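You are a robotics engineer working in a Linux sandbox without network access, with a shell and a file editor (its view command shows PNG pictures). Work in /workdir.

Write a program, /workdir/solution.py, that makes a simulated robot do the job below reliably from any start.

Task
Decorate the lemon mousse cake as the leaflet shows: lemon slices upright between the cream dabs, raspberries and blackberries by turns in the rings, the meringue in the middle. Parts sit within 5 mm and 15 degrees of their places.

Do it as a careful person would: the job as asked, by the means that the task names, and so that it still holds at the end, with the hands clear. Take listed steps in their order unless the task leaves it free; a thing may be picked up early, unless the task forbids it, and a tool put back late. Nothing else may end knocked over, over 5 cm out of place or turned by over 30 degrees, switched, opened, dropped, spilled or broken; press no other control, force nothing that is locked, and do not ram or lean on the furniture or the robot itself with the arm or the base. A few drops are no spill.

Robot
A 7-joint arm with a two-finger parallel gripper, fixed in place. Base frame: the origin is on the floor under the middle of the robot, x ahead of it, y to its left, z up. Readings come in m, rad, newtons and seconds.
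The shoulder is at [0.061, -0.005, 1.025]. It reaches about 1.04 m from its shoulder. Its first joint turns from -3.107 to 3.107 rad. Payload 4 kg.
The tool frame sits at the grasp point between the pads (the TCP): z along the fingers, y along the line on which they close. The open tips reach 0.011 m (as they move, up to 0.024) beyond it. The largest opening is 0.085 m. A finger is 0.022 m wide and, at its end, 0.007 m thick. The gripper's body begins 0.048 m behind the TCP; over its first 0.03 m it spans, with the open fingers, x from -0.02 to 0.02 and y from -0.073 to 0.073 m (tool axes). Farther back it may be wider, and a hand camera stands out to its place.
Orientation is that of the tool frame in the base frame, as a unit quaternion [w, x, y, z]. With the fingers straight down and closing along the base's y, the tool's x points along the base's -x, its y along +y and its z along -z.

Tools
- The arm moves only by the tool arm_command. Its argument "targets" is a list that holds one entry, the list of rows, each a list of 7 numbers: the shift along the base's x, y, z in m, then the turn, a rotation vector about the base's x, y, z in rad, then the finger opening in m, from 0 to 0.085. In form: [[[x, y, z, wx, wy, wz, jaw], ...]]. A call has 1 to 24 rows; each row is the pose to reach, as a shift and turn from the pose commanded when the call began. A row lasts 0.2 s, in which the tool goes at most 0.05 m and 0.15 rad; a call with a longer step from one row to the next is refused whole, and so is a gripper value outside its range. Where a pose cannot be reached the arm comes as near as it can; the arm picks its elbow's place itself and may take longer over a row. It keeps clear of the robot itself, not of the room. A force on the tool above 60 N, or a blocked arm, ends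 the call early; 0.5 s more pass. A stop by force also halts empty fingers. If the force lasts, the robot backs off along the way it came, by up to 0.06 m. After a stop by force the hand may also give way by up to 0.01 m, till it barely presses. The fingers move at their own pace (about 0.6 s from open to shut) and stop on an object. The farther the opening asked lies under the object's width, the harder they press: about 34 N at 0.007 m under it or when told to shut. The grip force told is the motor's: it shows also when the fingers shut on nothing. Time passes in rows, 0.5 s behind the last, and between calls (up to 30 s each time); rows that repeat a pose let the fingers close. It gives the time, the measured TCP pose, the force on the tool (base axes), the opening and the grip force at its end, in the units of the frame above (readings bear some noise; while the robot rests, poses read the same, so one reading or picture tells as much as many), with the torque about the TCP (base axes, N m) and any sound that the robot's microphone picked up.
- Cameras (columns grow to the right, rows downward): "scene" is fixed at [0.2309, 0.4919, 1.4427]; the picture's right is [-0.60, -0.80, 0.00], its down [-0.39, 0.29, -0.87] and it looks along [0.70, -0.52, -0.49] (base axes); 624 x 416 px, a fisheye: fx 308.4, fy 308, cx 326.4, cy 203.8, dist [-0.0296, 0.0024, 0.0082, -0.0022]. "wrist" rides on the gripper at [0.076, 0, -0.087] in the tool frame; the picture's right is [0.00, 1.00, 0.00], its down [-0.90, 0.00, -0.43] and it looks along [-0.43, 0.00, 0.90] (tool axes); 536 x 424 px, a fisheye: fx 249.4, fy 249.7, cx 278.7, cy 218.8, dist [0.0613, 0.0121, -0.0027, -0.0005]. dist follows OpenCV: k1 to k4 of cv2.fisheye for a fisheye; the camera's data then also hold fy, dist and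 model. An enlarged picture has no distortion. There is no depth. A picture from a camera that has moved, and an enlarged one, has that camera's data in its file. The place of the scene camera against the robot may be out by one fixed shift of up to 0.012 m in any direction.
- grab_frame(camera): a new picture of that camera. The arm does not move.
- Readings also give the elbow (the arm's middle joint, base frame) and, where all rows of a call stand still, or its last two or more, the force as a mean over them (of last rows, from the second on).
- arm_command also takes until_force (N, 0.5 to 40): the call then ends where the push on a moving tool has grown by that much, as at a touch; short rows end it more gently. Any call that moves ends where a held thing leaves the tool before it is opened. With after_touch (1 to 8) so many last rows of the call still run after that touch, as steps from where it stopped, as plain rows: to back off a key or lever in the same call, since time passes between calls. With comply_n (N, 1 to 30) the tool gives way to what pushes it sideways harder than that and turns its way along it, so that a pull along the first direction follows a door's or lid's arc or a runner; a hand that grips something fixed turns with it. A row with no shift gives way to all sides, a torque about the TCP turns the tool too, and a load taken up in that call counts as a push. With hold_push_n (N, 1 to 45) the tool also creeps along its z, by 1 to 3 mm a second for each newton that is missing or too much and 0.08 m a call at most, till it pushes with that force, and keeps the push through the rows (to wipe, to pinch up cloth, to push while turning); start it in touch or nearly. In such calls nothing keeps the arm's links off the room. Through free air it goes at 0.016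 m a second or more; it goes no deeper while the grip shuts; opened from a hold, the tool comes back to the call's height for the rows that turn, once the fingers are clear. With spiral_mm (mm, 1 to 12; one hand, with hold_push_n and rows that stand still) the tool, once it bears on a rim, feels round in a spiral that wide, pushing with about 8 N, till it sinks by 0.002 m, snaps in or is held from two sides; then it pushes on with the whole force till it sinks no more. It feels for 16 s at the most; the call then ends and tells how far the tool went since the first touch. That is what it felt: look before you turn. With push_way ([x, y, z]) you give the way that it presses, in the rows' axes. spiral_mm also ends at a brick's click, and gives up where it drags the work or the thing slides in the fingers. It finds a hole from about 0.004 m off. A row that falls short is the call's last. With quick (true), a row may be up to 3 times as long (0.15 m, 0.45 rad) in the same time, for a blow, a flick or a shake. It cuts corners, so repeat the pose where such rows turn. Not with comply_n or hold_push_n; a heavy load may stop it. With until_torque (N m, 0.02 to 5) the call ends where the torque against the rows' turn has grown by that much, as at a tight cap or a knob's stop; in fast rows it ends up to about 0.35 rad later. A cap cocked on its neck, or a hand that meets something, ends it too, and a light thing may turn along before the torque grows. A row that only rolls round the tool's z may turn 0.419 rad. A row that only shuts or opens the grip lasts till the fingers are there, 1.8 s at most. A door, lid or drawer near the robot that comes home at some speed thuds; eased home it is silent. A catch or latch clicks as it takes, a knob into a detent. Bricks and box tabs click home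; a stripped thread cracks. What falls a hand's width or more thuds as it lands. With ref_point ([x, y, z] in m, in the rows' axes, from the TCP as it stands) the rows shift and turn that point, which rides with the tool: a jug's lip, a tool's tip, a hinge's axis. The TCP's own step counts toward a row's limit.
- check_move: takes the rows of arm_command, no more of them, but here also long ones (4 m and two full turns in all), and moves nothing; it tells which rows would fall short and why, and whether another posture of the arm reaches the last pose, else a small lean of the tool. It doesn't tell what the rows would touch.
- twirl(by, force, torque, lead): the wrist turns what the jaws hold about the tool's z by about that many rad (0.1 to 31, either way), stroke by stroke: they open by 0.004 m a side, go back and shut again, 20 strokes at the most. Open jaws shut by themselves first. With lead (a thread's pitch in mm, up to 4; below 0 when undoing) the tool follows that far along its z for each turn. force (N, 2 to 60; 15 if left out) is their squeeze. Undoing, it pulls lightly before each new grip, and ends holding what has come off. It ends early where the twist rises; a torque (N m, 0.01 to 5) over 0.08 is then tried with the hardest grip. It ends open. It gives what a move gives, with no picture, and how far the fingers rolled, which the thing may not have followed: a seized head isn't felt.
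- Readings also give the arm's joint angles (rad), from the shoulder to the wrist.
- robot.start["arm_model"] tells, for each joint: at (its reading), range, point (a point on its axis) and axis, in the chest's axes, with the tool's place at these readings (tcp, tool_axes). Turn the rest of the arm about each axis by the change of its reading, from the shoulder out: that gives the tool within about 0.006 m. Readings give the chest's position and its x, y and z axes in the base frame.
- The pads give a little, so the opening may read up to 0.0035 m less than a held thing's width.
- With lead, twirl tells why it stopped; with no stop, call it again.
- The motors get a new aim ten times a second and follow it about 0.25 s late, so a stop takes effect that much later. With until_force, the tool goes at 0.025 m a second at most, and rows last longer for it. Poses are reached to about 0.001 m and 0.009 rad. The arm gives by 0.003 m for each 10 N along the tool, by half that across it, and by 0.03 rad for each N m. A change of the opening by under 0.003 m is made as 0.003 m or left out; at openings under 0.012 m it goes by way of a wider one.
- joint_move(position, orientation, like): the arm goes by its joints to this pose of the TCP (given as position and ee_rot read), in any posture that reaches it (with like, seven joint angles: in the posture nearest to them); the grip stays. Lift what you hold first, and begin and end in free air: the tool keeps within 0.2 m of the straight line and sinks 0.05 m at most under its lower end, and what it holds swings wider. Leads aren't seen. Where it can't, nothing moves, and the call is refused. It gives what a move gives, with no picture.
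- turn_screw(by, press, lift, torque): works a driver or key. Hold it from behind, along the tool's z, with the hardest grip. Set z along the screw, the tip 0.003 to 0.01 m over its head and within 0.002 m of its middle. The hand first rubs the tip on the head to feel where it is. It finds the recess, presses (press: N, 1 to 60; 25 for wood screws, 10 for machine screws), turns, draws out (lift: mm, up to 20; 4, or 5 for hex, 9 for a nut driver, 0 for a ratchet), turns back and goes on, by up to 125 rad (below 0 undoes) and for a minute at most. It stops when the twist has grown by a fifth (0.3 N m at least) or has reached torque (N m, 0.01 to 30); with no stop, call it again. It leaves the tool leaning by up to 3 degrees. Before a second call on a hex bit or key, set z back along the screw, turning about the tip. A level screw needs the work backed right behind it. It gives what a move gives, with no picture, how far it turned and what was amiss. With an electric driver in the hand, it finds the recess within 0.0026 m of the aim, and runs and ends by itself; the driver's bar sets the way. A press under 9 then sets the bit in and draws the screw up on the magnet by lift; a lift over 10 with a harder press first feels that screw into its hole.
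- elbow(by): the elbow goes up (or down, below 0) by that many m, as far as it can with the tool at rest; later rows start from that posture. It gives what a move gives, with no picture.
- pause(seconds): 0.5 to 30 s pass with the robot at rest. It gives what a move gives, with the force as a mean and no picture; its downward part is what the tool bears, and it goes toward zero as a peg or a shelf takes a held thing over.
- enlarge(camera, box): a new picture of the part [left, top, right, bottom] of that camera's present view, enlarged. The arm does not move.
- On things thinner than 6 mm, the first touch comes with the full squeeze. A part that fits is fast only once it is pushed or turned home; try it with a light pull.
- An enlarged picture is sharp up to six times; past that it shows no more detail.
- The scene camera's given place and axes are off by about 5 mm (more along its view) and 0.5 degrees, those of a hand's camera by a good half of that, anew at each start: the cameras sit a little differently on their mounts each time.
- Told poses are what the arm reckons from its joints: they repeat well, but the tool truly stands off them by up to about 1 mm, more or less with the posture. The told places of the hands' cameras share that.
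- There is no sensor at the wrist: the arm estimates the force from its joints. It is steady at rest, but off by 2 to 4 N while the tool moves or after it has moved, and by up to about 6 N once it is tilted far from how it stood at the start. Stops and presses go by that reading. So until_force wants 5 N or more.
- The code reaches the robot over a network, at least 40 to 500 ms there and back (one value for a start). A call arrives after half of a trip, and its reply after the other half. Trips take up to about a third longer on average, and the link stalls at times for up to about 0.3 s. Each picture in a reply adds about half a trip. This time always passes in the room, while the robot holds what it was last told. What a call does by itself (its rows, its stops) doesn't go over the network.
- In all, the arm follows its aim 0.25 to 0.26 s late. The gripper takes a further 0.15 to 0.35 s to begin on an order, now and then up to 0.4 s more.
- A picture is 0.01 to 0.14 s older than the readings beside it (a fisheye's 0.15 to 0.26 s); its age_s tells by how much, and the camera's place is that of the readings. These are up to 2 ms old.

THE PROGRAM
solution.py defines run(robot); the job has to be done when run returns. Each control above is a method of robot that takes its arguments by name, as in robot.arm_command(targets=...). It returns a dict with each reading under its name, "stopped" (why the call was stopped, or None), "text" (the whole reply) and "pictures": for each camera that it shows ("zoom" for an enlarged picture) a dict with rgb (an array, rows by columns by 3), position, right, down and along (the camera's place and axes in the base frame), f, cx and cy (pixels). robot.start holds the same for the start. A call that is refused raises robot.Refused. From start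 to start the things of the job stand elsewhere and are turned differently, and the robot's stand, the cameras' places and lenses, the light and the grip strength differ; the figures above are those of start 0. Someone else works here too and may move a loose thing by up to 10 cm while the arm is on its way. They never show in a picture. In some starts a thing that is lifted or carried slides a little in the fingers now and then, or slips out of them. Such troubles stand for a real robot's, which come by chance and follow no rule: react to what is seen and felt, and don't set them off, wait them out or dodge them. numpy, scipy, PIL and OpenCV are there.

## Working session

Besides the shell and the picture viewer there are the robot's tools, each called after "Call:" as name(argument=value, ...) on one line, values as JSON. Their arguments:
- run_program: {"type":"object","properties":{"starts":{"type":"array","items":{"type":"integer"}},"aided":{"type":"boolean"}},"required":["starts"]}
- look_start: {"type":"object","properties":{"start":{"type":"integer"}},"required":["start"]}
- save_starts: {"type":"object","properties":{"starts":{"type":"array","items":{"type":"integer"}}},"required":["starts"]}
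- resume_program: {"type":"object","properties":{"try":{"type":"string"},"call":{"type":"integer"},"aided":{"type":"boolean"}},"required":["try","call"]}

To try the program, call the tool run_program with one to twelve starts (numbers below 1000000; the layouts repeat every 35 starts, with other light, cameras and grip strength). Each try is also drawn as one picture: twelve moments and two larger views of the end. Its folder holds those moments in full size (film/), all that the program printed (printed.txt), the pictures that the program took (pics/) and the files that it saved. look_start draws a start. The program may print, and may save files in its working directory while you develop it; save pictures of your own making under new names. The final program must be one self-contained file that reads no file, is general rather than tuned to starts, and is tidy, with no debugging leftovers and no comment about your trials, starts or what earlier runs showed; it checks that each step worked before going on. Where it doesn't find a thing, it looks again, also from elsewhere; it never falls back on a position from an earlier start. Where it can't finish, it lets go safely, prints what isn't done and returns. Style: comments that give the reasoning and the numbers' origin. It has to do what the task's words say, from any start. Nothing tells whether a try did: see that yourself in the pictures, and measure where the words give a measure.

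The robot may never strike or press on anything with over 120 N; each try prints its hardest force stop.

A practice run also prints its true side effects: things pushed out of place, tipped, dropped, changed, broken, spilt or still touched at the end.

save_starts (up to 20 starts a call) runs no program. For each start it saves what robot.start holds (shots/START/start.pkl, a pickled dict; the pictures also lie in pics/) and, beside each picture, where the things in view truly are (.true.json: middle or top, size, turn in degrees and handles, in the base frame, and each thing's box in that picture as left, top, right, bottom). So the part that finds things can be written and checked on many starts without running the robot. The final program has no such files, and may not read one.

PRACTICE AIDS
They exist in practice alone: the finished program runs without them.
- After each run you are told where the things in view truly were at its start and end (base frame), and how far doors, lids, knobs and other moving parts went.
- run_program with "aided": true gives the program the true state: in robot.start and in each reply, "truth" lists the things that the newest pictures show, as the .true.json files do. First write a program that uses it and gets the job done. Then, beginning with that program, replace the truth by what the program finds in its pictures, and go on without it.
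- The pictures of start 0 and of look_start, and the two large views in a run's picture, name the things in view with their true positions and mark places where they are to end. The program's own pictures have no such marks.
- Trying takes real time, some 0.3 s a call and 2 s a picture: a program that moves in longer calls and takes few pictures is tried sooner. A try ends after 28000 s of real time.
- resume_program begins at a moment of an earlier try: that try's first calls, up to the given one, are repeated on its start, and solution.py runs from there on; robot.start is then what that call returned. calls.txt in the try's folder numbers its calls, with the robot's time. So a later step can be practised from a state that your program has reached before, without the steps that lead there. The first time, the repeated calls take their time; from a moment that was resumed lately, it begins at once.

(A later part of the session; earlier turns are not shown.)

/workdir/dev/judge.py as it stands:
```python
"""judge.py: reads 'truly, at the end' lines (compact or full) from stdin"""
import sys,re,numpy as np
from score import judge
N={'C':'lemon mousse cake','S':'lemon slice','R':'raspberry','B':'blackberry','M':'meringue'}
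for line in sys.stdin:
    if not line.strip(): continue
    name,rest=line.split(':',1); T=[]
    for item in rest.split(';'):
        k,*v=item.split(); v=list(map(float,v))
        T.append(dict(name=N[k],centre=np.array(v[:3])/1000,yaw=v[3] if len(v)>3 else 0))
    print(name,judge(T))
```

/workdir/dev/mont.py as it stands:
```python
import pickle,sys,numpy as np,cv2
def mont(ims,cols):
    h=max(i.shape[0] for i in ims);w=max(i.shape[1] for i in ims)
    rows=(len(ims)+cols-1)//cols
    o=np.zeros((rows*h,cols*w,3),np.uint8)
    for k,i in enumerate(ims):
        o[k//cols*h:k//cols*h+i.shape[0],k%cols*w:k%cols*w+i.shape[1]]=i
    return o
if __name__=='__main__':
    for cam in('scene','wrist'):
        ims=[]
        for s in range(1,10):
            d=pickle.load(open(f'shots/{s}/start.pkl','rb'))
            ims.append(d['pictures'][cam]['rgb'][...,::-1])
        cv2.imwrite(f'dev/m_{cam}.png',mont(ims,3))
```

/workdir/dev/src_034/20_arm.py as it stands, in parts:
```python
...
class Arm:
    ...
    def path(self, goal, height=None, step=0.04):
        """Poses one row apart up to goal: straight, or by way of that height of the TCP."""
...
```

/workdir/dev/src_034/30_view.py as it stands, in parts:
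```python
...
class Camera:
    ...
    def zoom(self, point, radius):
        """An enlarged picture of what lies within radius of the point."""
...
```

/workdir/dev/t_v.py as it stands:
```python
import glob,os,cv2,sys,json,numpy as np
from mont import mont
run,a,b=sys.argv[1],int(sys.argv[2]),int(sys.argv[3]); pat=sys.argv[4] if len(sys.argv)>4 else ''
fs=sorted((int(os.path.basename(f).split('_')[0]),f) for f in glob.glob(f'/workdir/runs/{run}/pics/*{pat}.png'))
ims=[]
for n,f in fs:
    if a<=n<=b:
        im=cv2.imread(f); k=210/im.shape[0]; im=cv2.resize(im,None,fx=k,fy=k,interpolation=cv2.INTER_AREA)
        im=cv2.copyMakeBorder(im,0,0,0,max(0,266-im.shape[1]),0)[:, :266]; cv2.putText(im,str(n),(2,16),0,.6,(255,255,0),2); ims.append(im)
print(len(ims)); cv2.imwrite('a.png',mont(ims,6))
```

Call:
run_program(starts=[35001,35002,35004,35005,35007,35010,35012,35013,35014,35016,35020,35024])

```text
start 35001: the program ran to its end; ended at 738 s after 489 calls; force stops 0; side effects: none; picture: runs/035_start35001/film.png
truly, at the start (base frame, m): lemon mousse cake middle [0.585, 0.345, 0.784], turned -34.0 degrees; lemon slice middle [0.428, 0.446, 0.76], turned -135.0 degrees; lemon slice middle [0.406, 0.468, 0.76], turned -135.0 degrees; lemon slice middle [0.384, 0.49, 0.76], turned -135.0 degrees; lemon slice middle [0.362, 0.512, 0.76], turned -135.0 degrees; lemon slice middle [0.34, 0.534, 0.76], turned -135.0 degrees; lemon slice middle [0.319, 0.555, 0.76], turned -135.0 degrees; raspberry middle [0.733, 0.139, 0.758], turned 171.0 degrees; blackberry middle [0.663, 0.104, 0.753], turned 140.0 degrees; raspberry middle [0.844, 0.053, 0.751], turned 134.0 degrees; blackberry middle [0.635, 0.139, 0.753], turned -128.0 degrees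; raspberry middle [0.881, 0.096, 0.751], turned -156.0 degrees; blackberry middle [0.73, 0.213, 0.76], turned -160.0 degrees; toasted meringue middle [0.811, 0.093, 0.764], turned -116.0 degrees; fruit slice rack middle [0.373, 0.501, 0.748], turned -45.0 degrees
truly, at the end (base frame, m): lemon mousse cake middle [0.585, 0.345, 0.784], turned -34.0 degrees; lemon slice middle [0.645, 0.374, 0.83], turned -154.0 degrees; lemon slice middle [0.589, 0.412, 0.83], turned -94.0 degrees; lemon slice middle [0.641, 0.309, 0.83], turned 146.0 degrees; lemon slice middle [0.53, 0.382, 0.83], turned 146.0 degrees; lemon slice middle [0.581, 0.279, 0.83], turned -94.0 degrees; lemon slice middle [0.525, 0.316, 0.83], turned -154.0 degrees; raspberry middle [0.661, 0.34, 0.829], turned -177.0 degrees; blackberry middle [0.509, 0.35, 0.831], turned -178.0 degrees; raspberry middle [0.551, 0.413, 0.829], turned 114.0 degrees; blackberry middle [0.619, 0.277, 0.831], turned -101.0 degrees; raspberry middle [0.543, 0.282, 0.829], turned 170.0 degrees; blackberry middle [0.628, 0.409, 0.831], turned -147.0 degrees; toasted meringue middle [0.585, 0.346, 0.834], turned -89.0 degrees; fruit slice rack middle [0.373, 0.5, 0.748], turned -45.0 degrees

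start 35002: the program ran to its end; ended at 832 s after 559 calls; force stops 0; side effects: none; picture: runs/035_start35002/film.png
truly, at the start (base frame, m): lemon mousse cake middle [0.54, 0.275, 0.784], turned 32.0 degrees; lemon slice middle [0.403, 0.417, 0.76], turned -142.0 degrees; lemon slice middle [0.384, 0.442, 0.76], turned -142.0 degrees; lemon slice middle [0.365, 0.466, 0.76], turned -142.0 degrees; lemon slice middle [0.346, 0.491, 0.76], turned -142.0 degrees; lemon slice middle [0.327, 0.515, 0.76], turned -142.0 degrees; lemon slice middle [0.308, 0.54, 0.76], turned -142.0 degrees; raspberry middle [0.713, 0.11, 0.759], turned -176.0 degrees; blackberry middle [0.774, 0.143, 0.75], turned 138.0 degrees; raspberry middle [0.741, 0.171, 0.75], turned 135.0 degrees; blackberry middle [0.599, 0.095, 0.753], turned -43.0 degrees; raspberry middle [0.68, 0.145, 0.759], turned -149.0 degrees; blackberry middle [0.636, 0.062, 0.753], turned -166.0 degrees; toasted meringue middle [0.769, 0.069, 0.764], turned 135.0 degrees; fruit slice rack middle [0.355, 0.478, 0.748], turned -52.0 degrees
truly, at the end (base frame, m): lemon mousse cake middle [0.54, 0.275, 0.784], turned 32.0 degrees; lemon slice middle [0.596, 0.311, 0.83], turned -148.0 degrees; lemon slice middle [0.599, 0.244, 0.83], turned 152.0 degrees; lemon slice middle [0.538, 0.341, 0.83], turned -88.0 degrees; lemon slice middle [0.543, 0.207, 0.83], turned -88.0 degrees; lemon slice middle [0.481, 0.306, 0.83], turned 152.0 degrees; lemon slice middle [0.483, 0.239, 0.83], turned -148.0 degrees; raspberry middle [0.58, 0.21, 0.829], turned -160.0 degrees; blackberry middle [0.504, 0.207, 0.831], turned 136.0 degrees; raspberry middle [0.464, 0.272, 0.829], turned 140.0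 degrees; blackberry middle [0.499, 0.34, 0.831], turned -25.0 degrees; raspberry middle [0.576, 0.342, 0.829], turned -134.0 degrees; blackberry middle [0.617, 0.277, 0.831], turned 180.0 degrees; toasted meringue middle [0.54, 0.275, 0.834], turned 167.0 degrees
truly, parts that move: cream bakery box right side turns from 90 (shut) to 0 (open) degrees: 0 at the start, 0 to 0 on the way, 0 at the end

start 35004: the program ran to its end; ended at 817 s after 560 calls; force stops 0; side effects: none; picture: runs/035_start35004/film.png
truly, at the start (base frame, m): lemon mousse cake middle [0.496, 0.388, 0.784], turned -51.0 degrees; lemon slice middle [0.345, 0.502, 0.76], turned -122.0 degrees; lemon slice middle [0.318, 0.519, 0.76], turned -122.0 degrees; lemon slice middle [0.292, 0.535, 0.76], turned -122.0 degrees; lemon slice middle [0.266, 0.552, 0.76], turned -122.0 degrees; lemon slice middle [0.24, 0.569, 0.76], turned -122.0 degrees; lemon slice middle [0.214, 0.585, 0.76], turned -122.0 degrees; blackberry middle [0.591, 0.247, 0.753], turned -160.0 degrees; raspberry middle [0.622, 0.195, 0.758], turned 140.0 degrees; blackberry middle [0.825, 0.154, 0.75], turned -107.0 degrees; raspberry middle [0.681, 0.127, 0.758], turned 10.0 degrees; blackberry middle [0.77, 0.137, 0.76], turned 127.0 degrees; toasted meringue middle [0.739, 0.187, 0.764], turned -62.0 degrees; fruit slice rack middle [0.279, 0.544, 0.748], turned -32.0 degrees
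truly, at the end (base frame, m): lemon mousse cake middle [0.436, 0.361, 0.784], turned -52.0 degrees; lemon slice middle [0.461, 0.423, 0.83], turned -111.0 degrees; lemon slice middle [0.503, 0.371, 0.83], turned -172.0 degrees; lemon slice middle [0.395, 0.414, 0.83], turned -52.0 degrees; lemon slice middle [0.479, 0.308, 0.83], turned 129.0 degrees; lemon slice middle [0.37, 0.352, 0.83], turned -172.0 degrees; lemon slice middle [0.411, 0.299, 0.83], turned -112.0 degrees; raspberry middle [0.377, 0.315, 0.829], turned 62.0 degrees; blackberry middle [0.447, 0.286, 0.831], turned -107.0 degrees; raspberry middle [0.425, 0.437, 0.829], turned 132.0 degrees; blackberry middle [0.365, 0.389, 0.831], turned -117.0 degrees; raspberry middle [0.507, 0.333, 0.829], turned 63.0 degrees; blackberry middle [0.496, 0.408, 0.831], turned -165.0 degrees; toasted meringue middle [0.437, 0.362, 0.834], turned -39.0 degrees
Looking again: the cake has been moved

start 35005: the program ran to its end; ended at 958 s after 588 calls; force stops 0; side effects: none; picture: runs/035_start35005/film.png
truly, at the start (base frame, m): lemon mousse cake middle [0.543, 0.237, 0.784], turned -45.0 degrees; lemon slice middle [0.352, 0.367, 0.76], turned -148.0 degrees; lemon slice middle [0.336, 0.393, 0.76], turned -148.0 degrees; lemon slice middle [0.319, 0.419, 0.76], turned -148.0 degrees; lemon slice middle [0.303, 0.446, 0.76], turned -148.0 degrees; lemon slice middle [0.286, 0.472, 0.76], turned -148.0 degrees; lemon slice middle [0.27, 0.498, 0.76], turned -148.0 degrees; raspberry middle [0.675, 0.042, 0.759], turned -114.0 degrees; blackberry middle [0.649, -0.02, 0.75], turned 140.0 degrees; raspberry middle [0.797, 0.045, 0.751], turned -118.0 degrees; blackberry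 middle [0.75, -0.045, 0.75], turned -134.0 degrees; raspberry middle [0.583, 0.047, 0.751], turned 91.0 degrees; blackberry middle [0.707, 0.083, 0.761], turned 104.0 degrees; toasted meringue middle [0.733, 0.033, 0.764], turned 135.0 degrees; china berry board middle [0.684, 0.048, 0.744], turned -45.0 degrees
truly, at the end (base frame, m): lemon mousse cake middle [0.503, 0.322, 0.784], turned -45.0 degrees; lemon slice middle [0.569, 0.34, 0.83], turned -165.0 degrees; lemon slice middle [0.521, 0.386, 0.83], turned -105.0 degrees; lemon slice middle [0.551, 0.275, 0.83], turned 135.0 degrees; lemon slice middle [0.456, 0.37, 0.83], turned 135.0 degrees; lemon slice middle [0.486, 0.257, 0.83], turned -106.0 degrees; lemon slice middle [0.438, 0.305, 0.83], turned -165.0 degrees; raspberry middle [0.485, 0.395, 0.829], turned -99.0 degrees; blackberry middle [0.523, 0.249, 0.831], turned -59.0 degrees; raspberry middle [0.449, 0.268, 0.829], turned 168.0 degrees; blackberry middle [0.43, 0.342, 0.831], turned -163.0 degrees; raspberry middle [0.578, 0.302, 0.829], turned 121.0 degrees; blackberry middle [0.558, 0.375, 0.831], turned 118.0 degrees; toasted meringue middle [0.504, 0.322, 0.834], turned 165.0 degrees; fruit slice rack middle [0.311, 0.432, 0.748], turned -58.0 degrees
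Looking again: the cake has been moved
Looking again: a move ended early: stopped in row 4: the held thing left the tool; the commanded pose is now the measured one

start 35007: the program ran to its end; ended at 869 s after 587 calls; force stops 0; side effects: none; picture: runs/035_start35007/film.png
truly, at the start (base frame, m): lemon mousse cake middle [0.514, 0.18, 0.784], turned -35.0 degrees; lemon slice middle [0.393, 0.34, 0.76], turned -135.0 degrees; lemon slice middle [0.371, 0.362, 0.76], turned -135.0 degrees; lemon slice middle [0.349, 0.384, 0.76], turned -135.0 degrees; lemon slice middle [0.327, 0.406, 0.76], turned -135.0 degrees; lemon slice middle [0.305, 0.427, 0.76], turned -135.0 degrees; lemon slice middle [0.283, 0.449, 0.76], turned -135.0 degrees; raspberry middle [0.69, -0.01, 0.759], turned -60.0 degrees; blackberry middle [0.653, 0.069, 0.761], turned 14.0 degrees; raspberry middle [0.693, -0.068, 0.751], turned -91.0 degrees; blackberry middle [0.666, 0.14, 0.75], turned -132.0 degrees; raspberry middle [0.835, -0.037, 0.75], turned 48.0 degrees; blackberry middle [0.734, 0.098, 0.753], turned -48.0 degrees; toasted meringue middle [0.769, -0.002, 0.764], turned 135.0 degrees; fruit slice rack middle [0.338, 0.395, 0.748], turned -45.0 degrees
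truly, at the end (base frame, m): lemon mousse cake middle [0.514, 0.18, 0.784], turned -35.0 degrees; lemon slice middle [0.575, 0.208, 0.83], turned -155.0 degrees; lemon slice middle [0.568, 0.141, 0.83], turned 145.0 degrees; lemon slice middle [0.52, 0.246, 0.83], turned -95.0 degrees; lemon slice middle [0.508, 0.112, 0.83], turned -95.0 degrees; lemon slice middle [0.459, 0.219, 0.83], turned 144.0 degrees; lemon slice middle [0.453, 0.151, 0.83], turned -155.0 degrees; raspberry middle [0.558, 0.242, 0.829], turned -35.0 degrees; blackberry middle [0.59, 0.173, 0.831], turned 36.0 degrees; raspberry middle [0.546, 0.111, 0.829], turned -111.0 degrees; blackberry middle [0.482, 0.249, 0.831], turned 13.0 degrees; raspberry middle [0.439, 0.187, 0.829], turned 54.0 degrees; blackberry middle [0.469, 0.117, 0.831], turned -128.0 degrees; toasted meringue middle [0.514, 0.18, 0.834], turned 160.0 degrees

start 35010: the program ran to its end; ended at 815 s after 517 calls; force stops 0; side effects: none; picture: runs/035_start35010/film.png
truly, at the start (base frame, m): lemon mousse cake middle [0.413, 0.457, 0.784], turned -43.0 degrees; lemon slice middle [0.251, 0.552, 0.76], turned -135.0 degrees; lemon slice middle [0.229, 0.574, 0.76], turned -135.0 degrees; lemon slice middle [0.208, 0.596, 0.76], turned -135.0 degrees; lemon slice middle [0.186, 0.618, 0.76], turned -135.0 degrees; lemon slice middle [0.164, 0.64, 0.76], turned -135.0 degrees; lemon slice middle [0.142, 0.661, 0.76], turned -135.0 degrees; blackberry middle [0.612, 0.302, 0.753], turned 49.0 degrees; raspberry middle [0.643, 0.268, 0.751], turned -23.0 degrees; blackberry middle [0.502, 0.224, 0.76], turned -141.0 degrees; raspberry middle [0.553, 0.283, 0.758], turned -179.0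 degrees; blackberry middle [0.709, 0.201, 0.753], turned 85.0 degrees; toasted meringue middle [0.625, 0.205, 0.764], turned 140.0 degrees; fruit slice rack middle [0.197, 0.607, 0.748], turned -45.0 degrees
truly, at the end (base frame, m): lemon mousse cake middle [0.413, 0.457, 0.784], turned -43.0 degrees; lemon slice middle [0.428, 0.523, 0.83], turned -104.0 degrees; lemon slice middle [0.478, 0.477, 0.83], turned -163.0 degrees; lemon slice middle [0.364, 0.503, 0.83], turned -43.0 degrees; lemon slice middle [0.463, 0.412, 0.83], turned 137.0 degrees; lemon slice middle [0.349, 0.438, 0.83], turned -164.0 degrees; lemon slice middle [0.398, 0.392, 0.83], turned -103.0 degrees; raspberry middle [0.361, 0.402, 0.829], turned -42.0 degrees; blackberry middle [0.339, 0.475, 0.831], turned 96.0 degrees; raspberry middle [0.487, 0.44, 0.829], turned 23.0 degrees; blackberry middle [0.436, 0.385, 0.831], turned -153.0 degrees; raspberry middle [0.391, 0.53, 0.829], turned 167.0 degrees; blackberry middle [0.465, 0.513, 0.831], turned -152.0 degrees; toasted meringue middle [0.413, 0.458, 0.834], turned 172.0 degrees

start 35012: the program ran to its end; ended at 964 s after 554 calls; force stops 0; side effects: none; picture: runs/035_start35012/film.png
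truly, at the start (base frame, m): lemon mousse cake middle [0.524, 0.327, 0.784], turned -47.0 degrees; lemon slice middle [0.392, 0.481, 0.76], turned -128.0 degrees; lemon slice middle [0.368, 0.5, 0.76], turned -128.0 degrees; lemon slice middle [0.343, 0.519, 0.76], turned -128.0 degrees; lemon slice middle [0.319, 0.538, 0.76], turned -128.0 degrees; lemon slice middle [0.294, 0.557, 0.76], turned -128.0 degrees; lemon slice middle [0.27, 0.576, 0.76], turned -128.0 degrees; raspberry middle [0.739, 0.184, 0.759], turned -150.0 degrees; blackberry middle [0.736, 0.033, 0.753], turned -127.0 degrees; raspberry middle [0.797, 0.05, 0.75], turned 39.0 degrees; blackberry middle [0.692, 0.146, 0.761], turned -169.0 degrees; raspberry middle [0.662, 0.1, 0.751], turned 79.0 degrees; blackberry middle [0.716, 0.256, 0.76], turned 19.0 degrees; toasted meringue middle [0.784, 0.135, 0.764], turned 131.0 degrees; fruit slice rack middle [0.331, 0.529, 0.748], turned -38.0 degrees
truly, at the end (base frame, m): lemon mousse cake middle [0.524, 0.327, 0.784], turned -47.0 degrees; lemon slice middle [0.59, 0.342, 0.83], turned -167.0 degrees; lemon slice middle [0.543, 0.391, 0.83], turned -107.0 degrees; lemon slice middle [0.57, 0.278, 0.83], turned 133.0 degrees; lemon slice middle [0.478, 0.376, 0.83], turned 133.0 degrees; lemon slice middle [0.504, 0.263, 0.83], turned -107.0 degrees; lemon slice middle [0.458, 0.313, 0.83], turned -167.0 degrees; raspberry middle [0.597, 0.305, 0.829], turned -94.0 degrees; blackberry middle [0.579, 0.379, 0.831], turned -130.0 degrees; raspberry middle [0.467, 0.276, 0.829], turned -58.0 degrees; blackberry middle [0.541, 0.253, 0.831], turned -172.0 degrees; raspberry middle [0.507, 0.401, 0.829], turned 77.0 degrees; blackberry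 middle [0.451, 0.349, 0.831], turned 78.0 degrees; toasted meringue middle [0.524, 0.327, 0.834], turned 159.0 degrees

start 35013: the program ran to its end; ended at 887 s after 501 calls; force stops 0; side effects: none; picture: runs/035_start35013/film.png
truly, at the start (base frame, m): lemon mousse cake middle [0.53, 0.381, 0.784], turned -40.0 degrees; lemon slice middle [0.42, 0.508, 0.76], turned -136.0 degrees; lemon slice middle [0.398, 0.53, 0.76], turned -136.0 degrees; lemon slice middle [0.377, 0.552, 0.76], turned -136.0 degrees; lemon slice middle [0.355, 0.575, 0.76], turned -136.0 degrees; lemon slice middle [0.334, 0.597, 0.76], turned -136.0 degrees; lemon slice middle [0.312, 0.619, 0.76], turned -136.0 degrees; raspberry middle [0.727, 0.105, 0.751], turned -51.0 degrees; blackberry middle [0.795, 0.257, 0.753], turned 55.0 degrees; raspberry middle [0.737, 0.277, 0.758], turned 25.0 degrees; blackberry middle [0.835, 0.141, 0.76], turned -13.0 degrees; raspberry middle [0.769, 0.148, 0.758], turned 107.0 degrees; blackberry middle [0.682, 0.159, 0.753], turned -122.0 degrees; toasted meringue middle [0.804, 0.175, 0.764], turned 135.0 degrees; fruit slice rack middle [0.366, 0.564, 0.748], turned -46.0 degrees
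truly, at the end (base frame, m): lemon mousse cake middle [0.475, 0.35, 0.784], turned -40.0 degrees; lemon slice middle [0.538, 0.374, 0.83], turned -160.0 degrees; lemon slice middle [0.487, 0.416, 0.83], turned -100.0 degrees; lemon slice middle [0.526, 0.307, 0.83], turned 140.0 degrees; lemon slice middle [0.424, 0.393, 0.83], turned 140.0 degrees; lemon slice middle [0.464, 0.284, 0.83], turned -100.0 degrees; lemon slice middle [0.412, 0.328, 0.83], turned -160.0 degrees; raspberry middle [0.427, 0.292, 0.829], turned -60.0 degrees; blackberry middle [0.501, 0.279, 0.831], turned 15.0 degrees; raspberry middle [0.55, 0.337, 0.829], turned 59.0 degrees; blackberry middle [0.401, 0.363, 0.831], turned 80.0 degrees; raspberry middle [0.449, 0.422, 0.829], turned 128.0 degrees; blackberry middle [0.525, 0.409, 0.831], turned -149.0 degrees; toasted meringue middle [0.476, 0.35, 0.834], turned 139.0 degrees
truly, parts that move: cream bakery box right front ear turns from 90 (shut) to 0 (open) degrees: -0 at the start, -0 to -0 on the way, -0 at the end; cream bakery box right lid wing turns from 90 (shut) to 0 (open) degrees: 0 at the start, 0 to 0 on the way, 0 at the end; cream bakery box right side turns from 90 (shut) to 0 (open) degrees: 0 at the start, 0 to 0 on the way, 0 at the end; cream bakery box right back ear turns from 90 (shut) to 0 (open) degrees: 0 at the start, 0 to 0 on the way, 0 at the end
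Looking again: the cake has been moved

start 35014: the program ran to its end; ended at 1230 s after 638 calls; force stops 0; side effects: none; picture: runs/035_start35014/film.png
truly, at the start (base frame, m): lemon mousse cake middle [0.494, 0.382, 0.784], turned -62.0 degrees; lemon slice middle [0.387, 0.543, 0.76], turned -131.0 degrees; lemon slice middle [0.364, 0.563, 0.76], turned -131.0 degrees; lemon slice middle [0.34, 0.584, 0.76], turned -131.0 degrees; lemon slice middle [0.317, 0.604, 0.76], turned -131.0 degrees; lemon slice middle [0.294, 0.625, 0.76], turned -131.0 degrees; lemon slice middle [0.27, 0.645, 0.76], turned -131.0 degrees; raspberry middle [0.663, 0.239, 0.759], turned -159.0 degrees; blackberry middle [0.598, 0.177, 0.753], turned -161.0 degrees; raspberry middle [0.805, 0.133, 0.75], turned 47.0 degrees; toasted meringue middle [0.751, 0.177, 0.764], turned 137.0 degrees; fruit slice rack middle [0.329, 0.594, 0.748], turned -41.0 degrees
truly, at the end (base frame, m): lemon mousse cake middle [0.494, 0.382, 0.784], turned -62.0 degrees; lemon slice middle [0.53, 0.438, 0.83], turned -123.0 degrees; lemon slice middle [0.561, 0.379, 0.83], turned 177.0 degrees; lemon slice middle [0.462, 0.441, 0.83], turned -63.0 degrees; lemon slice middle [0.525, 0.323, 0.83], turned -62.0 degrees; lemon slice middle [0.426, 0.384, 0.83], turned 178.0 degrees; lemon slice middle [0.458, 0.325, 0.83], turned -122.0 degrees; raspberry middle [0.496, 0.458, 0.829], turned -175.0 degrees; blackberry middle [0.561, 0.417, 0.831], turned 134.0 degrees; raspberry middle [0.557, 0.342, 0.829], turned -98.0 degrees; blackberry middle [0.429, 0.422, 0.831], turned -134.0 degrees; raspberry middle [0.426, 0.347, 0.829], turned 46.0 degrees; blackberry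 middle [0.49, 0.306, 0.831], turned 112.0 degrees; toasted meringue middle [0.494, 0.382, 0.834], turned 166.0 degrees
truly, parts that move: cream bakery box right front ear turns from 90 (shut) to 0 (open) degrees: -0 at the start, -0 to -0 on the way, -0 at the end; cream bakery box right side turns from 90 (shut) to 0 (open) degrees: 0 at the start, 0 to 0 on the way, 0 at the end; cream bakery box right back ear turns from 90 (shut) to 0 (open) degrees: 0 at the start, 0 to 0 on the way, 0 at the end; cream bakery box right lid wing turns from 90 (shut) to 0 (open) degrees: 0 at the start, 0 to 0 on the way, 0 at the end

start 35016: the program ran to its end; ended at 800 s after 543 calls; force stops 0; side effects: none; picture: runs/035_start35016/film.png
truly, at the start (base frame, m): lemon mousse cake middle [0.528, 0.454, 0.784], turned -50.0 degrees; lemon slice middle [0.393, 0.552, 0.76], turned -135.0 degrees; lemon slice middle [0.371, 0.574, 0.76], turned -135.0 degrees; lemon slice middle [0.349, 0.596, 0.76], turned -135.0 degrees; lemon slice middle [0.327, 0.618, 0.76], turned -135.0 degrees; lemon slice middle [0.305, 0.64, 0.76], turned -135.0 degrees; lemon slice middle [0.283, 0.661, 0.76], turned -135.0 degrees; raspberry middle [0.718, 0.123, 0.751], turned 15.0 degrees; blackberry middle [0.668, 0.169, 0.753], turned -43.0 degrees; raspberry middle [0.788, 0.252, 0.758], turned 175.0 degrees; blackberry middle [0.601, 0.254, 0.753], turned 6.0 degrees; blackberry middle [0.636, 0.2, 0.753], turned 162.0 degrees; toasted meringue middle [0.802, 0.214, 0.764], turned 128.0 degrees; fruit slice rack middle [0.338, 0.607, 0.748], turned -45.0 degrees
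truly, at the end (base frame, m): lemon mousse cake middle [0.528, 0.454, 0.784], turned -50.0 degrees; lemon slice middle [0.552, 0.517, 0.83], turned -111.0 degrees; lemon slice middle [0.594, 0.465, 0.83], turned -171.0 degrees; lemon slice middle [0.484, 0.505, 0.83], turned -50.0 degrees; lemon slice middle [0.571, 0.402, 0.83], turned 130.0 degrees; lemon slice middle [0.462, 0.442, 0.83], turned -170.0 degrees; lemon slice middle [0.504, 0.391, 0.83], turned -110.0 degrees; raspberry middle [0.599, 0.427, 0.829], turned 70.0 degrees; blackberry middle [0.586, 0.502, 0.831], turned 27.0 degrees; raspberry middle [0.515, 0.529, 0.829], turned 170.0 degrees; blackberry middle [0.539, 0.379, 0.831], turned 24.0 degrees; raspberry middle [0.47, 0.405, 0.829], turned -5.0 degrees; blackberry middle [0.457, 0.479, 0.831], turned -144.0 degrees; toasted meringue middle [0.527, 0.454, 0.834], turned 138.0 degrees

start 35020: the program ran to its end; ended at 707 s after 493 calls; force stops 0; side effects: none; picture: runs/035_start35020/film.png
truly, at the start (base frame, m): lemon mousse cake middle [0.541, 0.342, 0.784], turned -47.0 degrees; lemon slice middle [0.393, 0.41, 0.76], turned -135.0 degrees; lemon slice middle [0.371, 0.432, 0.76], turned -135.0 degrees; lemon slice middle [0.349, 0.454, 0.76], turned -135.0 degrees; lemon slice middle [0.327, 0.476, 0.76], turned -135.0 degrees; lemon slice middle [0.305, 0.498, 0.76], turned -135.0 degrees; lemon slice middle [0.283, 0.52, 0.76], turned -135.0 degrees; raspberry middle [0.75, 0.165, 0.751], turned 143.0 degrees; blackberry middle [0.735, -0.043, 0.753], turned 61.0 degrees; raspberry middle [0.614, 0.129, 0.751], turned -116.0 degrees; blackberry middle [0.807, 0.104, 0.753], turned 36.0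 degrees; raspberry middle [0.66, 0.035, 0.751], turned -122.0 degrees; blackberry middle [0.684, 0.11, 0.76], turned 93.0 degrees; toasted meringue middle [0.769, 0.069, 0.764], turned 135.0 degrees; fruit slice rack middle [0.338, 0.465, 0.748], turned -45.0 degrees
truly, at the end (base frame, m): lemon mousse cake middle [0.541, 0.342, 0.784], turned -47.0 degrees; lemon slice middle [0.607, 0.356, 0.83], turned -167.0 degrees; lemon slice middle [0.56, 0.406, 0.83], turned -107.0 degrees; lemon slice middle [0.587, 0.292, 0.83], turned 133.0 degrees; lemon slice middle [0.496, 0.39, 0.83], turned 133.0 degrees; lemon slice middle [0.521, 0.278, 0.83], turned -107.0 degrees; lemon slice middle [0.475, 0.327, 0.83], turned -167.0 degrees; raspberry middle [0.485, 0.29, 0.829], turned 125.0 degrees; blackberry middle [0.468, 0.364, 0.831], turned 106.0 degrees; raspberry middle [0.613, 0.319, 0.829], turned -13.0 degrees; blackberry middle [0.597, 0.394, 0.831], turned -13.0 degrees; raspberry middle [0.523, 0.416, 0.829], turned -139.0 degrees; blackberry middle [0.558, 0.267, 0.831], turned 92.0 degrees; toasted meringue middle [0.541, 0.342, 0.834], turned 178.0 degrees; fruit slice rack middle [0.338, 0.465, 0.748], turned -45.0 degrees

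start 35024: the program ran to its end; ended at 828 s after 561 calls; force stops 0; side effects: none; picture: runs/035_start35024/film.png
truly, at the start (base frame, m): lemon mousse cake middle [0.483, 0.242, 0.784], turned -58.0 degrees; lemon slice middle [0.371, 0.387, 0.76], turned -137.0 degrees; lemon slice middle [0.35, 0.41, 0.76], turned -137.0 degrees; lemon slice middle [0.329, 0.432, 0.76], turned -137.0 degrees; lemon slice middle [0.308, 0.455, 0.76], turned -137.0 degrees; lemon slice middle [0.287, 0.477, 0.76], turned -137.0 degrees; lemon slice middle [0.265, 0.5, 0.76], turned -137.0 degrees; raspberry middle [0.753, 0.09, 0.751], turned 126.0 degrees; blackberry middle [0.555, 0.073, 0.753], turned -140.0 degrees; raspberry middle [0.623, 0.005, 0.75], turned -40.0 degrees; blackberry middle [0.612, 0.104, 0.761], turned -82.0 degrees; raspberry middle [0.734, -0.072, 0.75], turned -137.0 degrees; blackberry middle [0.798, 0.035, 0.753], turned -125.0 degrees; toasted meringue middle [0.733, 0.033, 0.764], turned 135.0 degrees; china berry board middle [0.684, 0.048, 0.744], turned -45.0 degrees
truly, at the end (base frame, m): lemon mousse cake middle [0.483, 0.242, 0.784], turned -58.0 degrees; lemon slice middle [0.55, 0.245, 0.83], turned -178.0 degrees; lemon slice middle [0.515, 0.301, 0.83], turned -118.0 degrees; lemon slice middle [0.519, 0.185, 0.83], turned 122.0 degrees; lemon slice middle [0.448, 0.299, 0.83], turned -58.0 degrees; lemon slice middle [0.452, 0.182, 0.83], turned -118.0 degrees; lemon slice middle [0.416, 0.24, 0.83], turned -178.0 degrees; raspberry middle [0.419, 0.202, 0.829], turned 98.0 degrees; blackberry middle [0.416, 0.278, 0.831], turned -93.0 degrees; raspberry middle [0.55, 0.207, 0.829], turned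 141.0 degrees; blackberry middle [0.486, 0.166, 0.831], turned -96.0 degrees; raspberry middle [0.481, 0.319, 0.829], turned 109.0 degrees; blackberry middle [0.548, 0.282, 0.831], turned -168.0 degrees; toasted meringue middle [0.484, 0.243, 0.834], turned 167.0 degrees
Looking again: a move ended early: stopped in row 1: the held thing left the tool; the commanded pose is now the measured one
```

```bash
cd /workdir/dev; ./py judge.py <<'E'
35001: C 585 345 784 -34; S 645 374 830 -154; S 589 412 830 -94; S 641 309 830 146; S 530 382 830 146; S 581 279 830 -94; S 525 316 830 -154; R 661 340 829; B 509 350 831; R 551 413 829; B 619 277 831; R 543 282 829; B 628 409 831; M 585 346 834
35002: C 540 275 784 32; S 596 311 830 -148; S 599 244 830 152; S 538 341 830 -88; S 543 207 830 -88; S 481 306 830 152; S 483 239 830 -148; R 580 210 829; B 504 207 831; R 464 272 829; B 499 340 831; R 576 342 829; B 617 277 831; M 540 275 834
35004: C 436 361 784 -52; S 461 423 830 -111; S 503 371 830 -172; S 395 414 830 -52; S 479 308 830 129; S 370 352 830 -172; S 411 299 830 -112; R 377 315 829; B 447 286 831; R 425 437 829; B 365 389 831; R 507 333 829; B 496 408 831; M 437 362 834
35005: C 503 322 784 -45; S 569 340 830 -165; S 521 386 830 -105; S 551 275 830 135; S 456 370 830 135; S 486 257 830 -106; S 438 305 830 -165; R 485 395 829; B 523 249 831; R 449 268 829; B 430 342 831; R 578 302 829; B 558 375 831; M 504 322 834
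35007: C 514 180 784 -35; S 575 208 830 -155; S 568 141 830 145; S 520 246 830 -95; S 508 112 830 -95; S 459 219 830 144; S 453 151 830 -155; R 558 242 829; B 590 173 831; R 546 111 829; B 482 249 831; R 439 187 829; B 469 117 831; M 514 180 834
35010: C 413 457 784 -43; S 428 523 830 -104; S 478 477 830 -163; S 364 503 830 -43; S 463 412 830 137; S 349 438 830 -164; S 398 392 830 -103; R 361 402 829; B 339 475 831; R 487 440 829; B 436 385 831; R 391 530 829; B 465 513 831; M 413 458 834
35012: C 524 327 784 -47; S 590 342 830 -167; S 543 391 830 -107; S 570 278 830 133; S 478 376 830 133; S 504 263 830 -107; S 458 313 830 -167; R 597 305 829; B 579 379 831; R 467 276 829; B 541 253 831; R 507 401 829; B 451 349 831; M 524 327 834
35013: C 475 350 784 -40; S 538 374 830 -160; S 487 416 830 -100; S 526 307 830 140; S 424 393 830 140; S 464 284 830 -100; S 412 328 830 -160; R 427 292 829; B 501 279 831; R 550 337 829; B 401 363 831; R 449 422 829; B 525 409 831; M 476 350 834
35014: C 494 382 784 -62; S 530 438 830 -123; S 561 379 830 177; S 462 441 830 -63; S 525 323 830 -62; S 426 384 830 178; S 458 325 830 -122; R 496 458 829; B 561 417 831; R 557 342 829; B 429 422 831; R 426 347 829; B 490 306 831; M 494 382 834
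35016: C 528 454 784 -50; S 552 517 830 -111; S 594 465 830 -171; S 484 505 830 -50; S 571 402 830 130; S 462 442 830 -170; S 504 391 830 -110; R 599 427 829; B 586 502 831; R 515 529 829; B 539 379 831; R 470 405 829; B 457 479 831; M 527 454 834
35020: C 541 342 784 -47; S 607 356 830 -167; S 560 406 830 -107; S 587 292 830 133; S 496 390 830 133; S 521 278 830 -107; S 475 327 830 -167; R 485 290 829; B 468 364 831; R 613 319 829; B 597 394 831; R 523 416 829; B 558 267 831; M 541 342 834
35024: C 483 242 784 -58; S 550 245 830 -178; S 515 301 830 -118; S 519 185 830 122; S 448 299 830 -58; S 452 182 830 -118; S 416 240 830 -178; R 419 202 829; B 416 278 831; R 550 207 829; B 486 166 831; R 481 319 829; B 548 282 831; M 484 243 834
E
cat > t_end.py <<'E'
import glob,os,cv2,sys,numpy as np
from mont import mont
ims=[]
for r in sorted(glob.glob(f'/workdir/runs/{sys.argv[1]}_*')):
    f=max(glob.glob(r+'/pics/*zoom.png'),key=lambda f:int(os.path.basename(f).split('_')[0]))
    im=cv2.resize(cv2.imread(f),(380,380),interpolation=cv2.INTER_AREA); cv2.putText(im,r.split('start')[1],(4,20),0,.7,(255,255,0),2); ims.append(im)
cv2.imwrite('a.png',mont(ims,4))
E
./py t_end.py 035
```

```text
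35001 OK   m 1.0 | l 0.7 0.9 1.6 0.9 1.2 0.7 | r 0.6 0.9 0.7 | b 0.6 0.9 1.2
35002 OK   m 0.0 | l 1.1 0.7 1.1 1.3 0.7 0.7 | r 0.8 0.6 0.6 | b 1.1 1.0 1.3
35004 OK   m 1.4 | l 0.5 1.1 0.6 1.8 0.7 0.5 | r 1.3 1.0 0.9 | b 0.7 0.9 0.6
35005 OK   m 1.0 | l 1.5 1.1 0.9 0.9 0.7 0.7 | r 1.8 0.6 1.7 | b 0.7 0.7 1.5
35007 OK   m 0.0 | l 0.7 1.2 0.9 1.4 0.8 0.9 | r 0.7 0.5 0.9 | b 0.7 0.5 1.7
35010 OK   m 1.0 | l 0.9 1.1 0.6 1.3 0.8 0.6 | r 0.8 0.5 0.6 | b 1.0 1.1 0.7
35012 OK   m 0.0 | l 0.9 0.8 0.6 0.6 0.7 1.4 | r 0.6 1.7 0.5 | b 0.8 0.5 0.6
35013 OK   m 1.0 | l 1.2 0.6 0.6 0.6 0.8 1.0 | r 1.0 0.6 0.8 | b 0.7 1.0 1.5
35014 OK   m 0.0 | l 1.1 0.8 0.8 0.7 1.2 0.7 | r 0.8 1.6 1.2 | b 0.9 0.8 1.4
35016 OK   m 1.0 | l 1.2 0.8 1.1 0.8 0.6 1.2 | r 1.2 0.6 0.6 | b 1.0 2.3 1.2
35020 OK   m 0.0 | l 1.4 0.8 1.2 1.3 0.7 0.9 | r 0.7 1.1 1.0 | b 0.6 0.7 1.1
35024 OK   m 1.4 | l 0.8 0.8 0.7 0.7 1.1 0.6 | r 0.7 0.9 1.3 | b 0.6 0.6 0.8
```

View /workdir/dev/a.png

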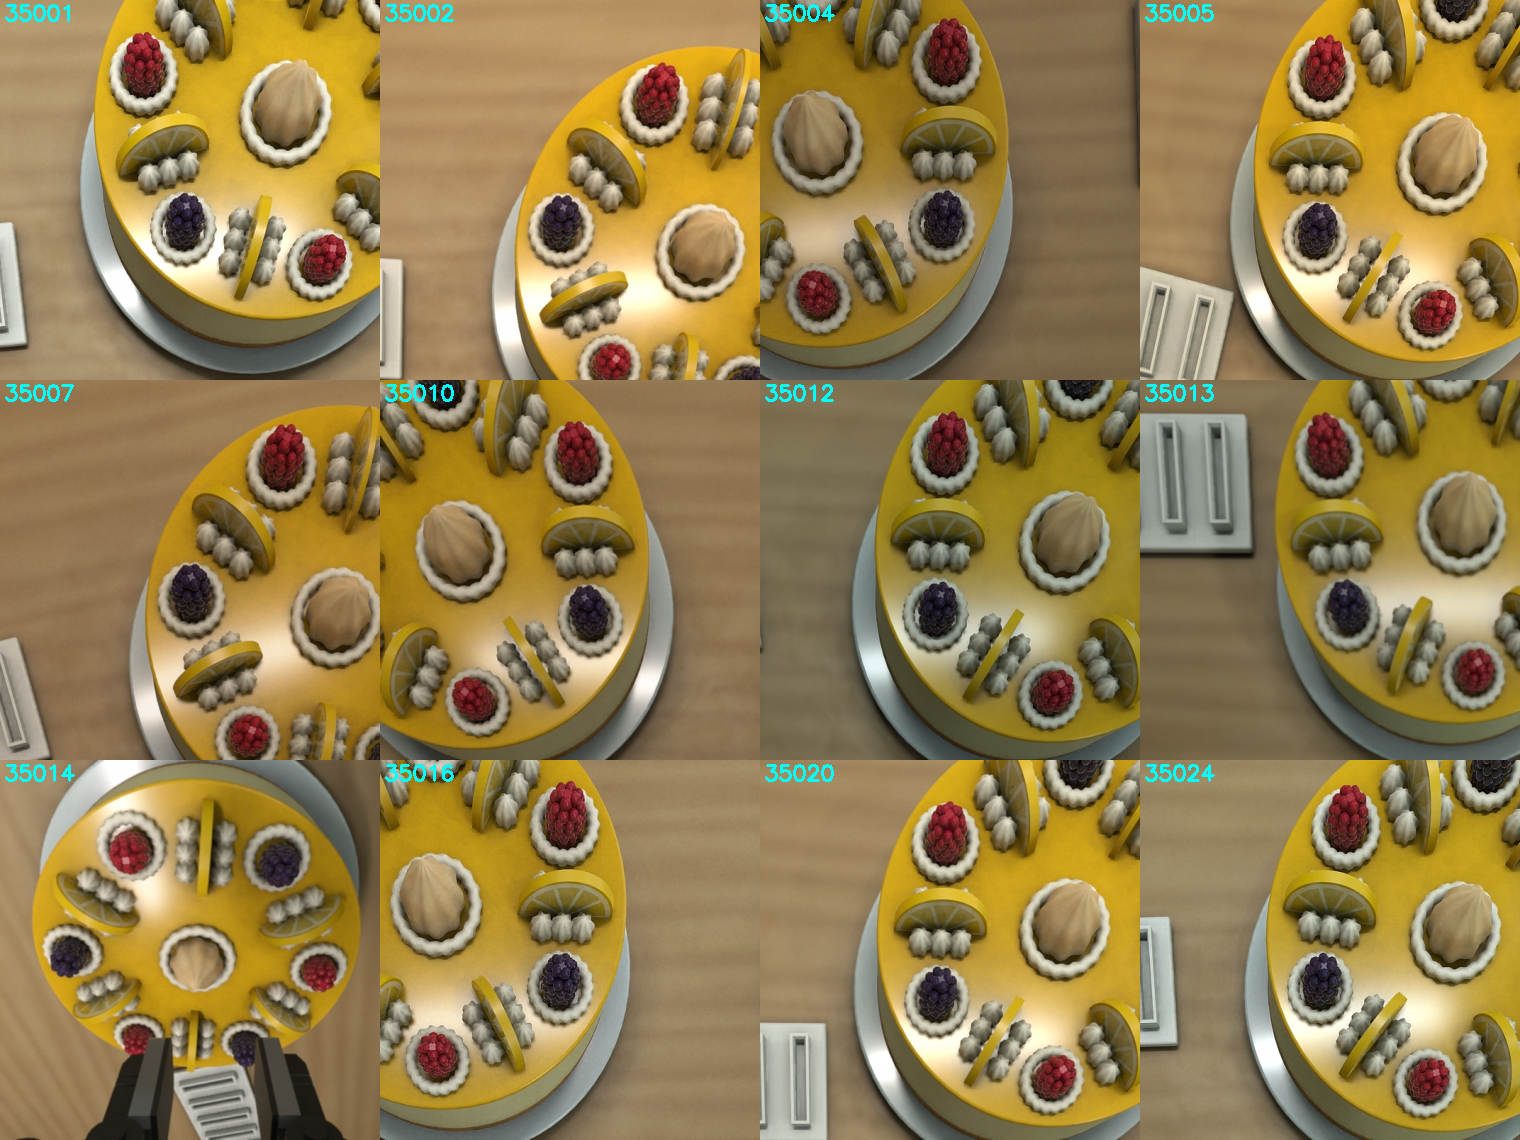

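View /workdir/runs/035_start35005/film.png

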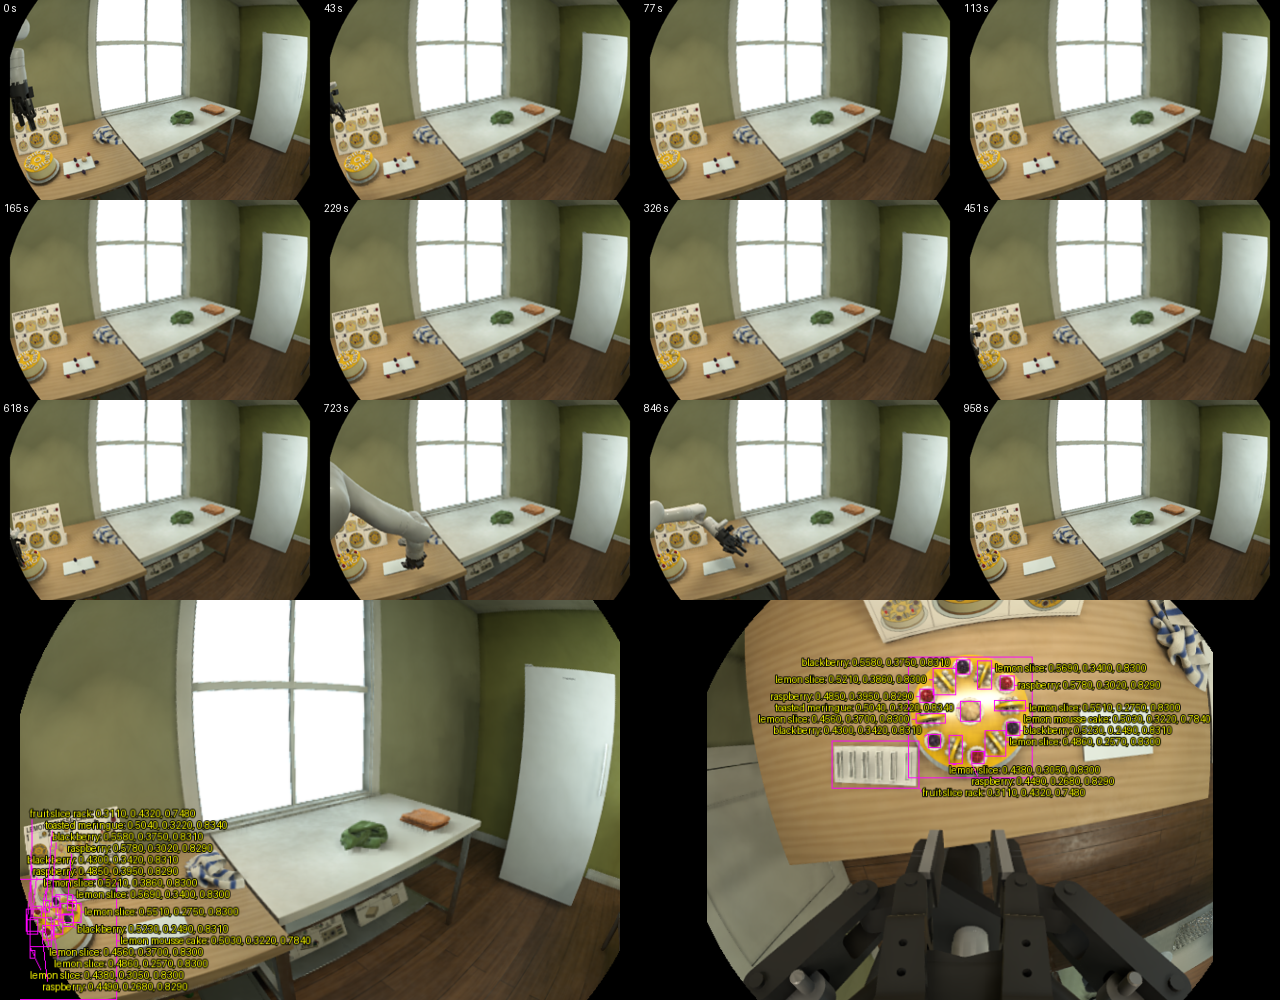

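```bash
cd /workdir/dev; grep -h "DOUBT" ../runs/034*/out.txt | awk '{print $4,$5}' | sort | uniq -c; tail -32 ../runs/034_start2100/out.txt | head -19 | cut -c1-130; for s in 35005 35024; do awk '{c[$4]++} $4=="pause"{n++; if(n==6) print FILENAME, $1, $2} $4!="pause"{n=0}' ../runs/035_start$s/calls.txt; done
```

```text
      4 blackberry 10
      5 blackberry 12
      2 lemon slice
      1 meringue 0
      4 raspberry 7
      1 raspberry 8
      2 raspberry 9
[602 972] locate raspberry [0.486  0.4591 0.818 ] tilt 0 misfit 0.4991 64 err [ 0.  -1.9 -0.5] t0
[602 972]    raw tilt raspberry 14 err [ 0.5 -1.4 -0.1] t0
[602 972] locate raspberry [0.4506 0.3315 0.818 ] tilt 0 misfit 0.8371 53 err [ 0.6 -1.5 -0.5] t0
[602 972]    raw tilt blackberry 1 err [ 0.8 -1.3  0. ] t0
[602 972] locate blackberry [0.5597 0.4387 0.818 ] tilt 0 misfit 0.4184 64 err [ 0.7 -1.3 -0.5] t0
[602 972]    raw tilt blackberry 5 err [ 0.7 -1.4  0.6] t0
[602 972] locate blackberry [0.5236 0.3109 0.818 ] tilt 0 misfit 0.6577 64 err [ 0.6 -2.1 -0.5] t0
[602 972] DOUBT blackberry 12 err [-0.4 -1.8 -0.5] t0
[602 972] --- 0
[602 972] --- 0
[602 972] --- 0
[602 972] --- 0
[604 978] survey [0.5044 0.3852 0.818 ] [0, 0, 0, 1] strays 1 placed 12 board True rack True leaflet True
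[604 978] choose -1.9504 [0.4316 0.4058 0.83  ]
[608 982]    raw tilt blackberry 1 err [-0.3 -1.5 -2.3] t0
[608 982] locate blackberry [0.4316 0.4062 0.818 ] tilt 0 misfit 0.3896 64 err [-0.4 -1.8 -0.5] t0
[608 982] --- 0
[608 982] --- 0
[610 985] survey [0.5043 0.3854 0.818 ] [0, 0, 0, 0] strays 0 placed 13 board True rack True leaflet True
../runs/035_start35005/calls.txt 144 250.4
```

```bash
cd /workdir/dev; for s in 35005 35024; do echo $s; awk '{printf "%s", substr($4,1,1)} $4=="grab_frame"{printf "(%s)",$1}' ../runs/035_start$s/calls.txt | fold -w 200; echo; done; grep -h "left the tool" ../runs/0[23]*/out.txt | cut -c1-40,60-75,150-230 | head -30
```

```text
35005
aaajag(6)aeaaeeag(14)ag(16)aeaeaeaaapppaag(31)ag(33)aag(36)ag(38)ag(40)aaaaaaaaaaaaaeaeag(58)aeaeaaapppaag(71)ag(73)aaaaaaaaaaaaaeaeag(91)aeaeaeaapppaag(105)ag(107)aaaaaaaaaaaaaeaeag(125)aeaeaeaapppaa
ppppppppaag(149)aeaeaeaeaeaapppaag(167)ag(169)aaaaaaaaaaaeaeag(185)aeaeaeaapppaag(199)ag(201)aaaaaaaaaaaaaeaeag(219)aeaeaeaapppaag(233)ag(235)aaaaaaeaeag(246)aeaeaeaapppaag(260)ag(262)aaaaaaaaaaaaaeae
ag(280)aeaeaeaaapppaag(295)ag(297)aaaaaaaaaaaaaeaeag(315)aeaeaeaaapppaag(330)ag(332)aaaaaaaaaaaaaeaeag(350)aeaeaeaaapppaag(365)ag(367)aaaaaaaaaaaaaeaeag(385)aeaeaeaaapppaag(400)ag(402)aaaaaaaaaaaaaeae
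ag(420)aeaeaeaaapppaaaaaaaaaaaaaaaaaag(451)aeaeaeaaapppaag(466)ag(468)aaaaaaaaaaaaaeaeag(486)aeaeaeaaapppaaaaaaaaaaaaaaaaaag(517)aeaeaeaaapppaag(532)ag(534)aaaaaaaaaaaaaeaeag(552)aeaeag(558)aeaeag(564
)aeaeag(570)aeaeag(576)aeaeag(582)aeaeag(588)
35024
aag(3)aeaaeeag(11)ag(13)aeaeaeaaapppaaag(29)ag(31)ag(33)aaaaaaaaaaaaaeaeag(51)aeaeaeaapppaapppaag(70)ag(72)aaaaaaaaaaaaaeaeag(90)aeaeaeaapppaag(104)ag(106)aaaaaaaaaaaaaeaeag(124)aeaeaeaapppaag(138)ag(
140)aaaaaaaaaaaaaeaeag(158)aeaeaeaapppaag(172)ag(174)aaaaaaaaaaaaaeaeag(192)aeaeaeaapppaag(206)ag(208)aaaaaaaaaaaaaeaeag(226)aeaeaeaapppaag(240)ag(242)aaaaaaaaaaaaaeaeag(260)aeaeaaeaaapppaapppaaaaaaaa
aaaaaaaag(295)aeaeaeaaapppaag(310)pag(313)aaaaaaaaaaaaaeaeag(331)aeaeaeaaapppaaaaaaaaaaaaaaaaag(361)aeaeaeaaapppaag(376)ag(378)aaaaaaaaaaaaaeaeag(396)aeaeaeaaapppapag(412)ppag(416)aaaaaaaaaaaaaeaeag(4
34)aeaeaeaaapppaapppaag(454)ag(456)aaaaaaaaaaaaaeaeag(474)aeaeaeaaapppaag(489)ag(491)aaaaaaaaaaaaaeaeag(509)aeaeaeaaapppaapppaag(529)ag(531)aaaaaaaaaaaaaeaeag(549)aeaeag(555)aeaeag(561)
[301 492] TROUBLE a move ended early: st held thing left8887] hover lemon slice
[86 158] TROUBLE a move ended early: stoheld thing left 614] hover lemon slice
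[262 439] TROUBLE a move ended early: st held thing left8274] hover lemon slice
[139 195] TROUBLE a move ended early: st held thing left9083] hover lemon slice
[169 239] TROUBLE a move ended early: st held thing left9078] hover lemon slice
[254 407] TROUBLE a move ended early: st held thing left827 ] hover lemon slice
[176 256] TROUBLE a move ended early: st held thing left8217] hover lemon slice
[30 66] TROUBLE a move ended early: stopeld thing left t03] hover lemon slice
[353 573] TROUBLE a move ended early: st held thing left8269] hover lemon slice
[150 252] TROUBLE a move ended early: st held thing left8978] hover lemon slice
[162 294] TROUBLE a move ended early: st held thing left8904] hover lemon slice
[203 347] TROUBLE a move ended early: st held thing left8276] hover lemon slice
[266 458] TROUBLE a move ended early: st held thing left8936] hover lemon slice
[233 386] TROUBLE a move ended early: st held thing left827 ] hover lemon slice
[741 1249] TROUBLE a move ended early: se held thing lef.8162] hover lemon slice
[1136 1842] TROUBLE a move ended early: he held thing le0.8892] hover lemon slice
[234 392] TROUBLE a move ended early: st held thing left8274] hover lemon slice
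[100 155] TROUBLE a move ended early: st held thing left8924] hover lemon slice
[26 54] TROUBLE a move ended early: stopeld thing left t98] hover meringue
[263 391] TROUBLE a move ended early: st held thing left8282] hover lemon slice
[427 636] TROUBLE a move ended early: st held thing left8274] hover lemon slice
[188 325] TROUBLE a move ended early: st held thing left8272] hover lemon slice
[53 95] TROUBLE a move ended early: stopeld thing left t09] hover meringue
[26 44] TROUBLE a move ended early: stopeld thing left t96] hover meringue
```

```bash
cd /workdir/dev; ./py t_v.py 035_start35005 130 172; cp a.png b.png; ./py t_v.py 035_start35024 17 40; python -c "
import cv2,numpy as np
a,b=cv2.imread('b.png'),cv2.imread('a.png'); cv2.imwrite('a.png',np.vstack([a,b]))"
```

```text
8
6
```

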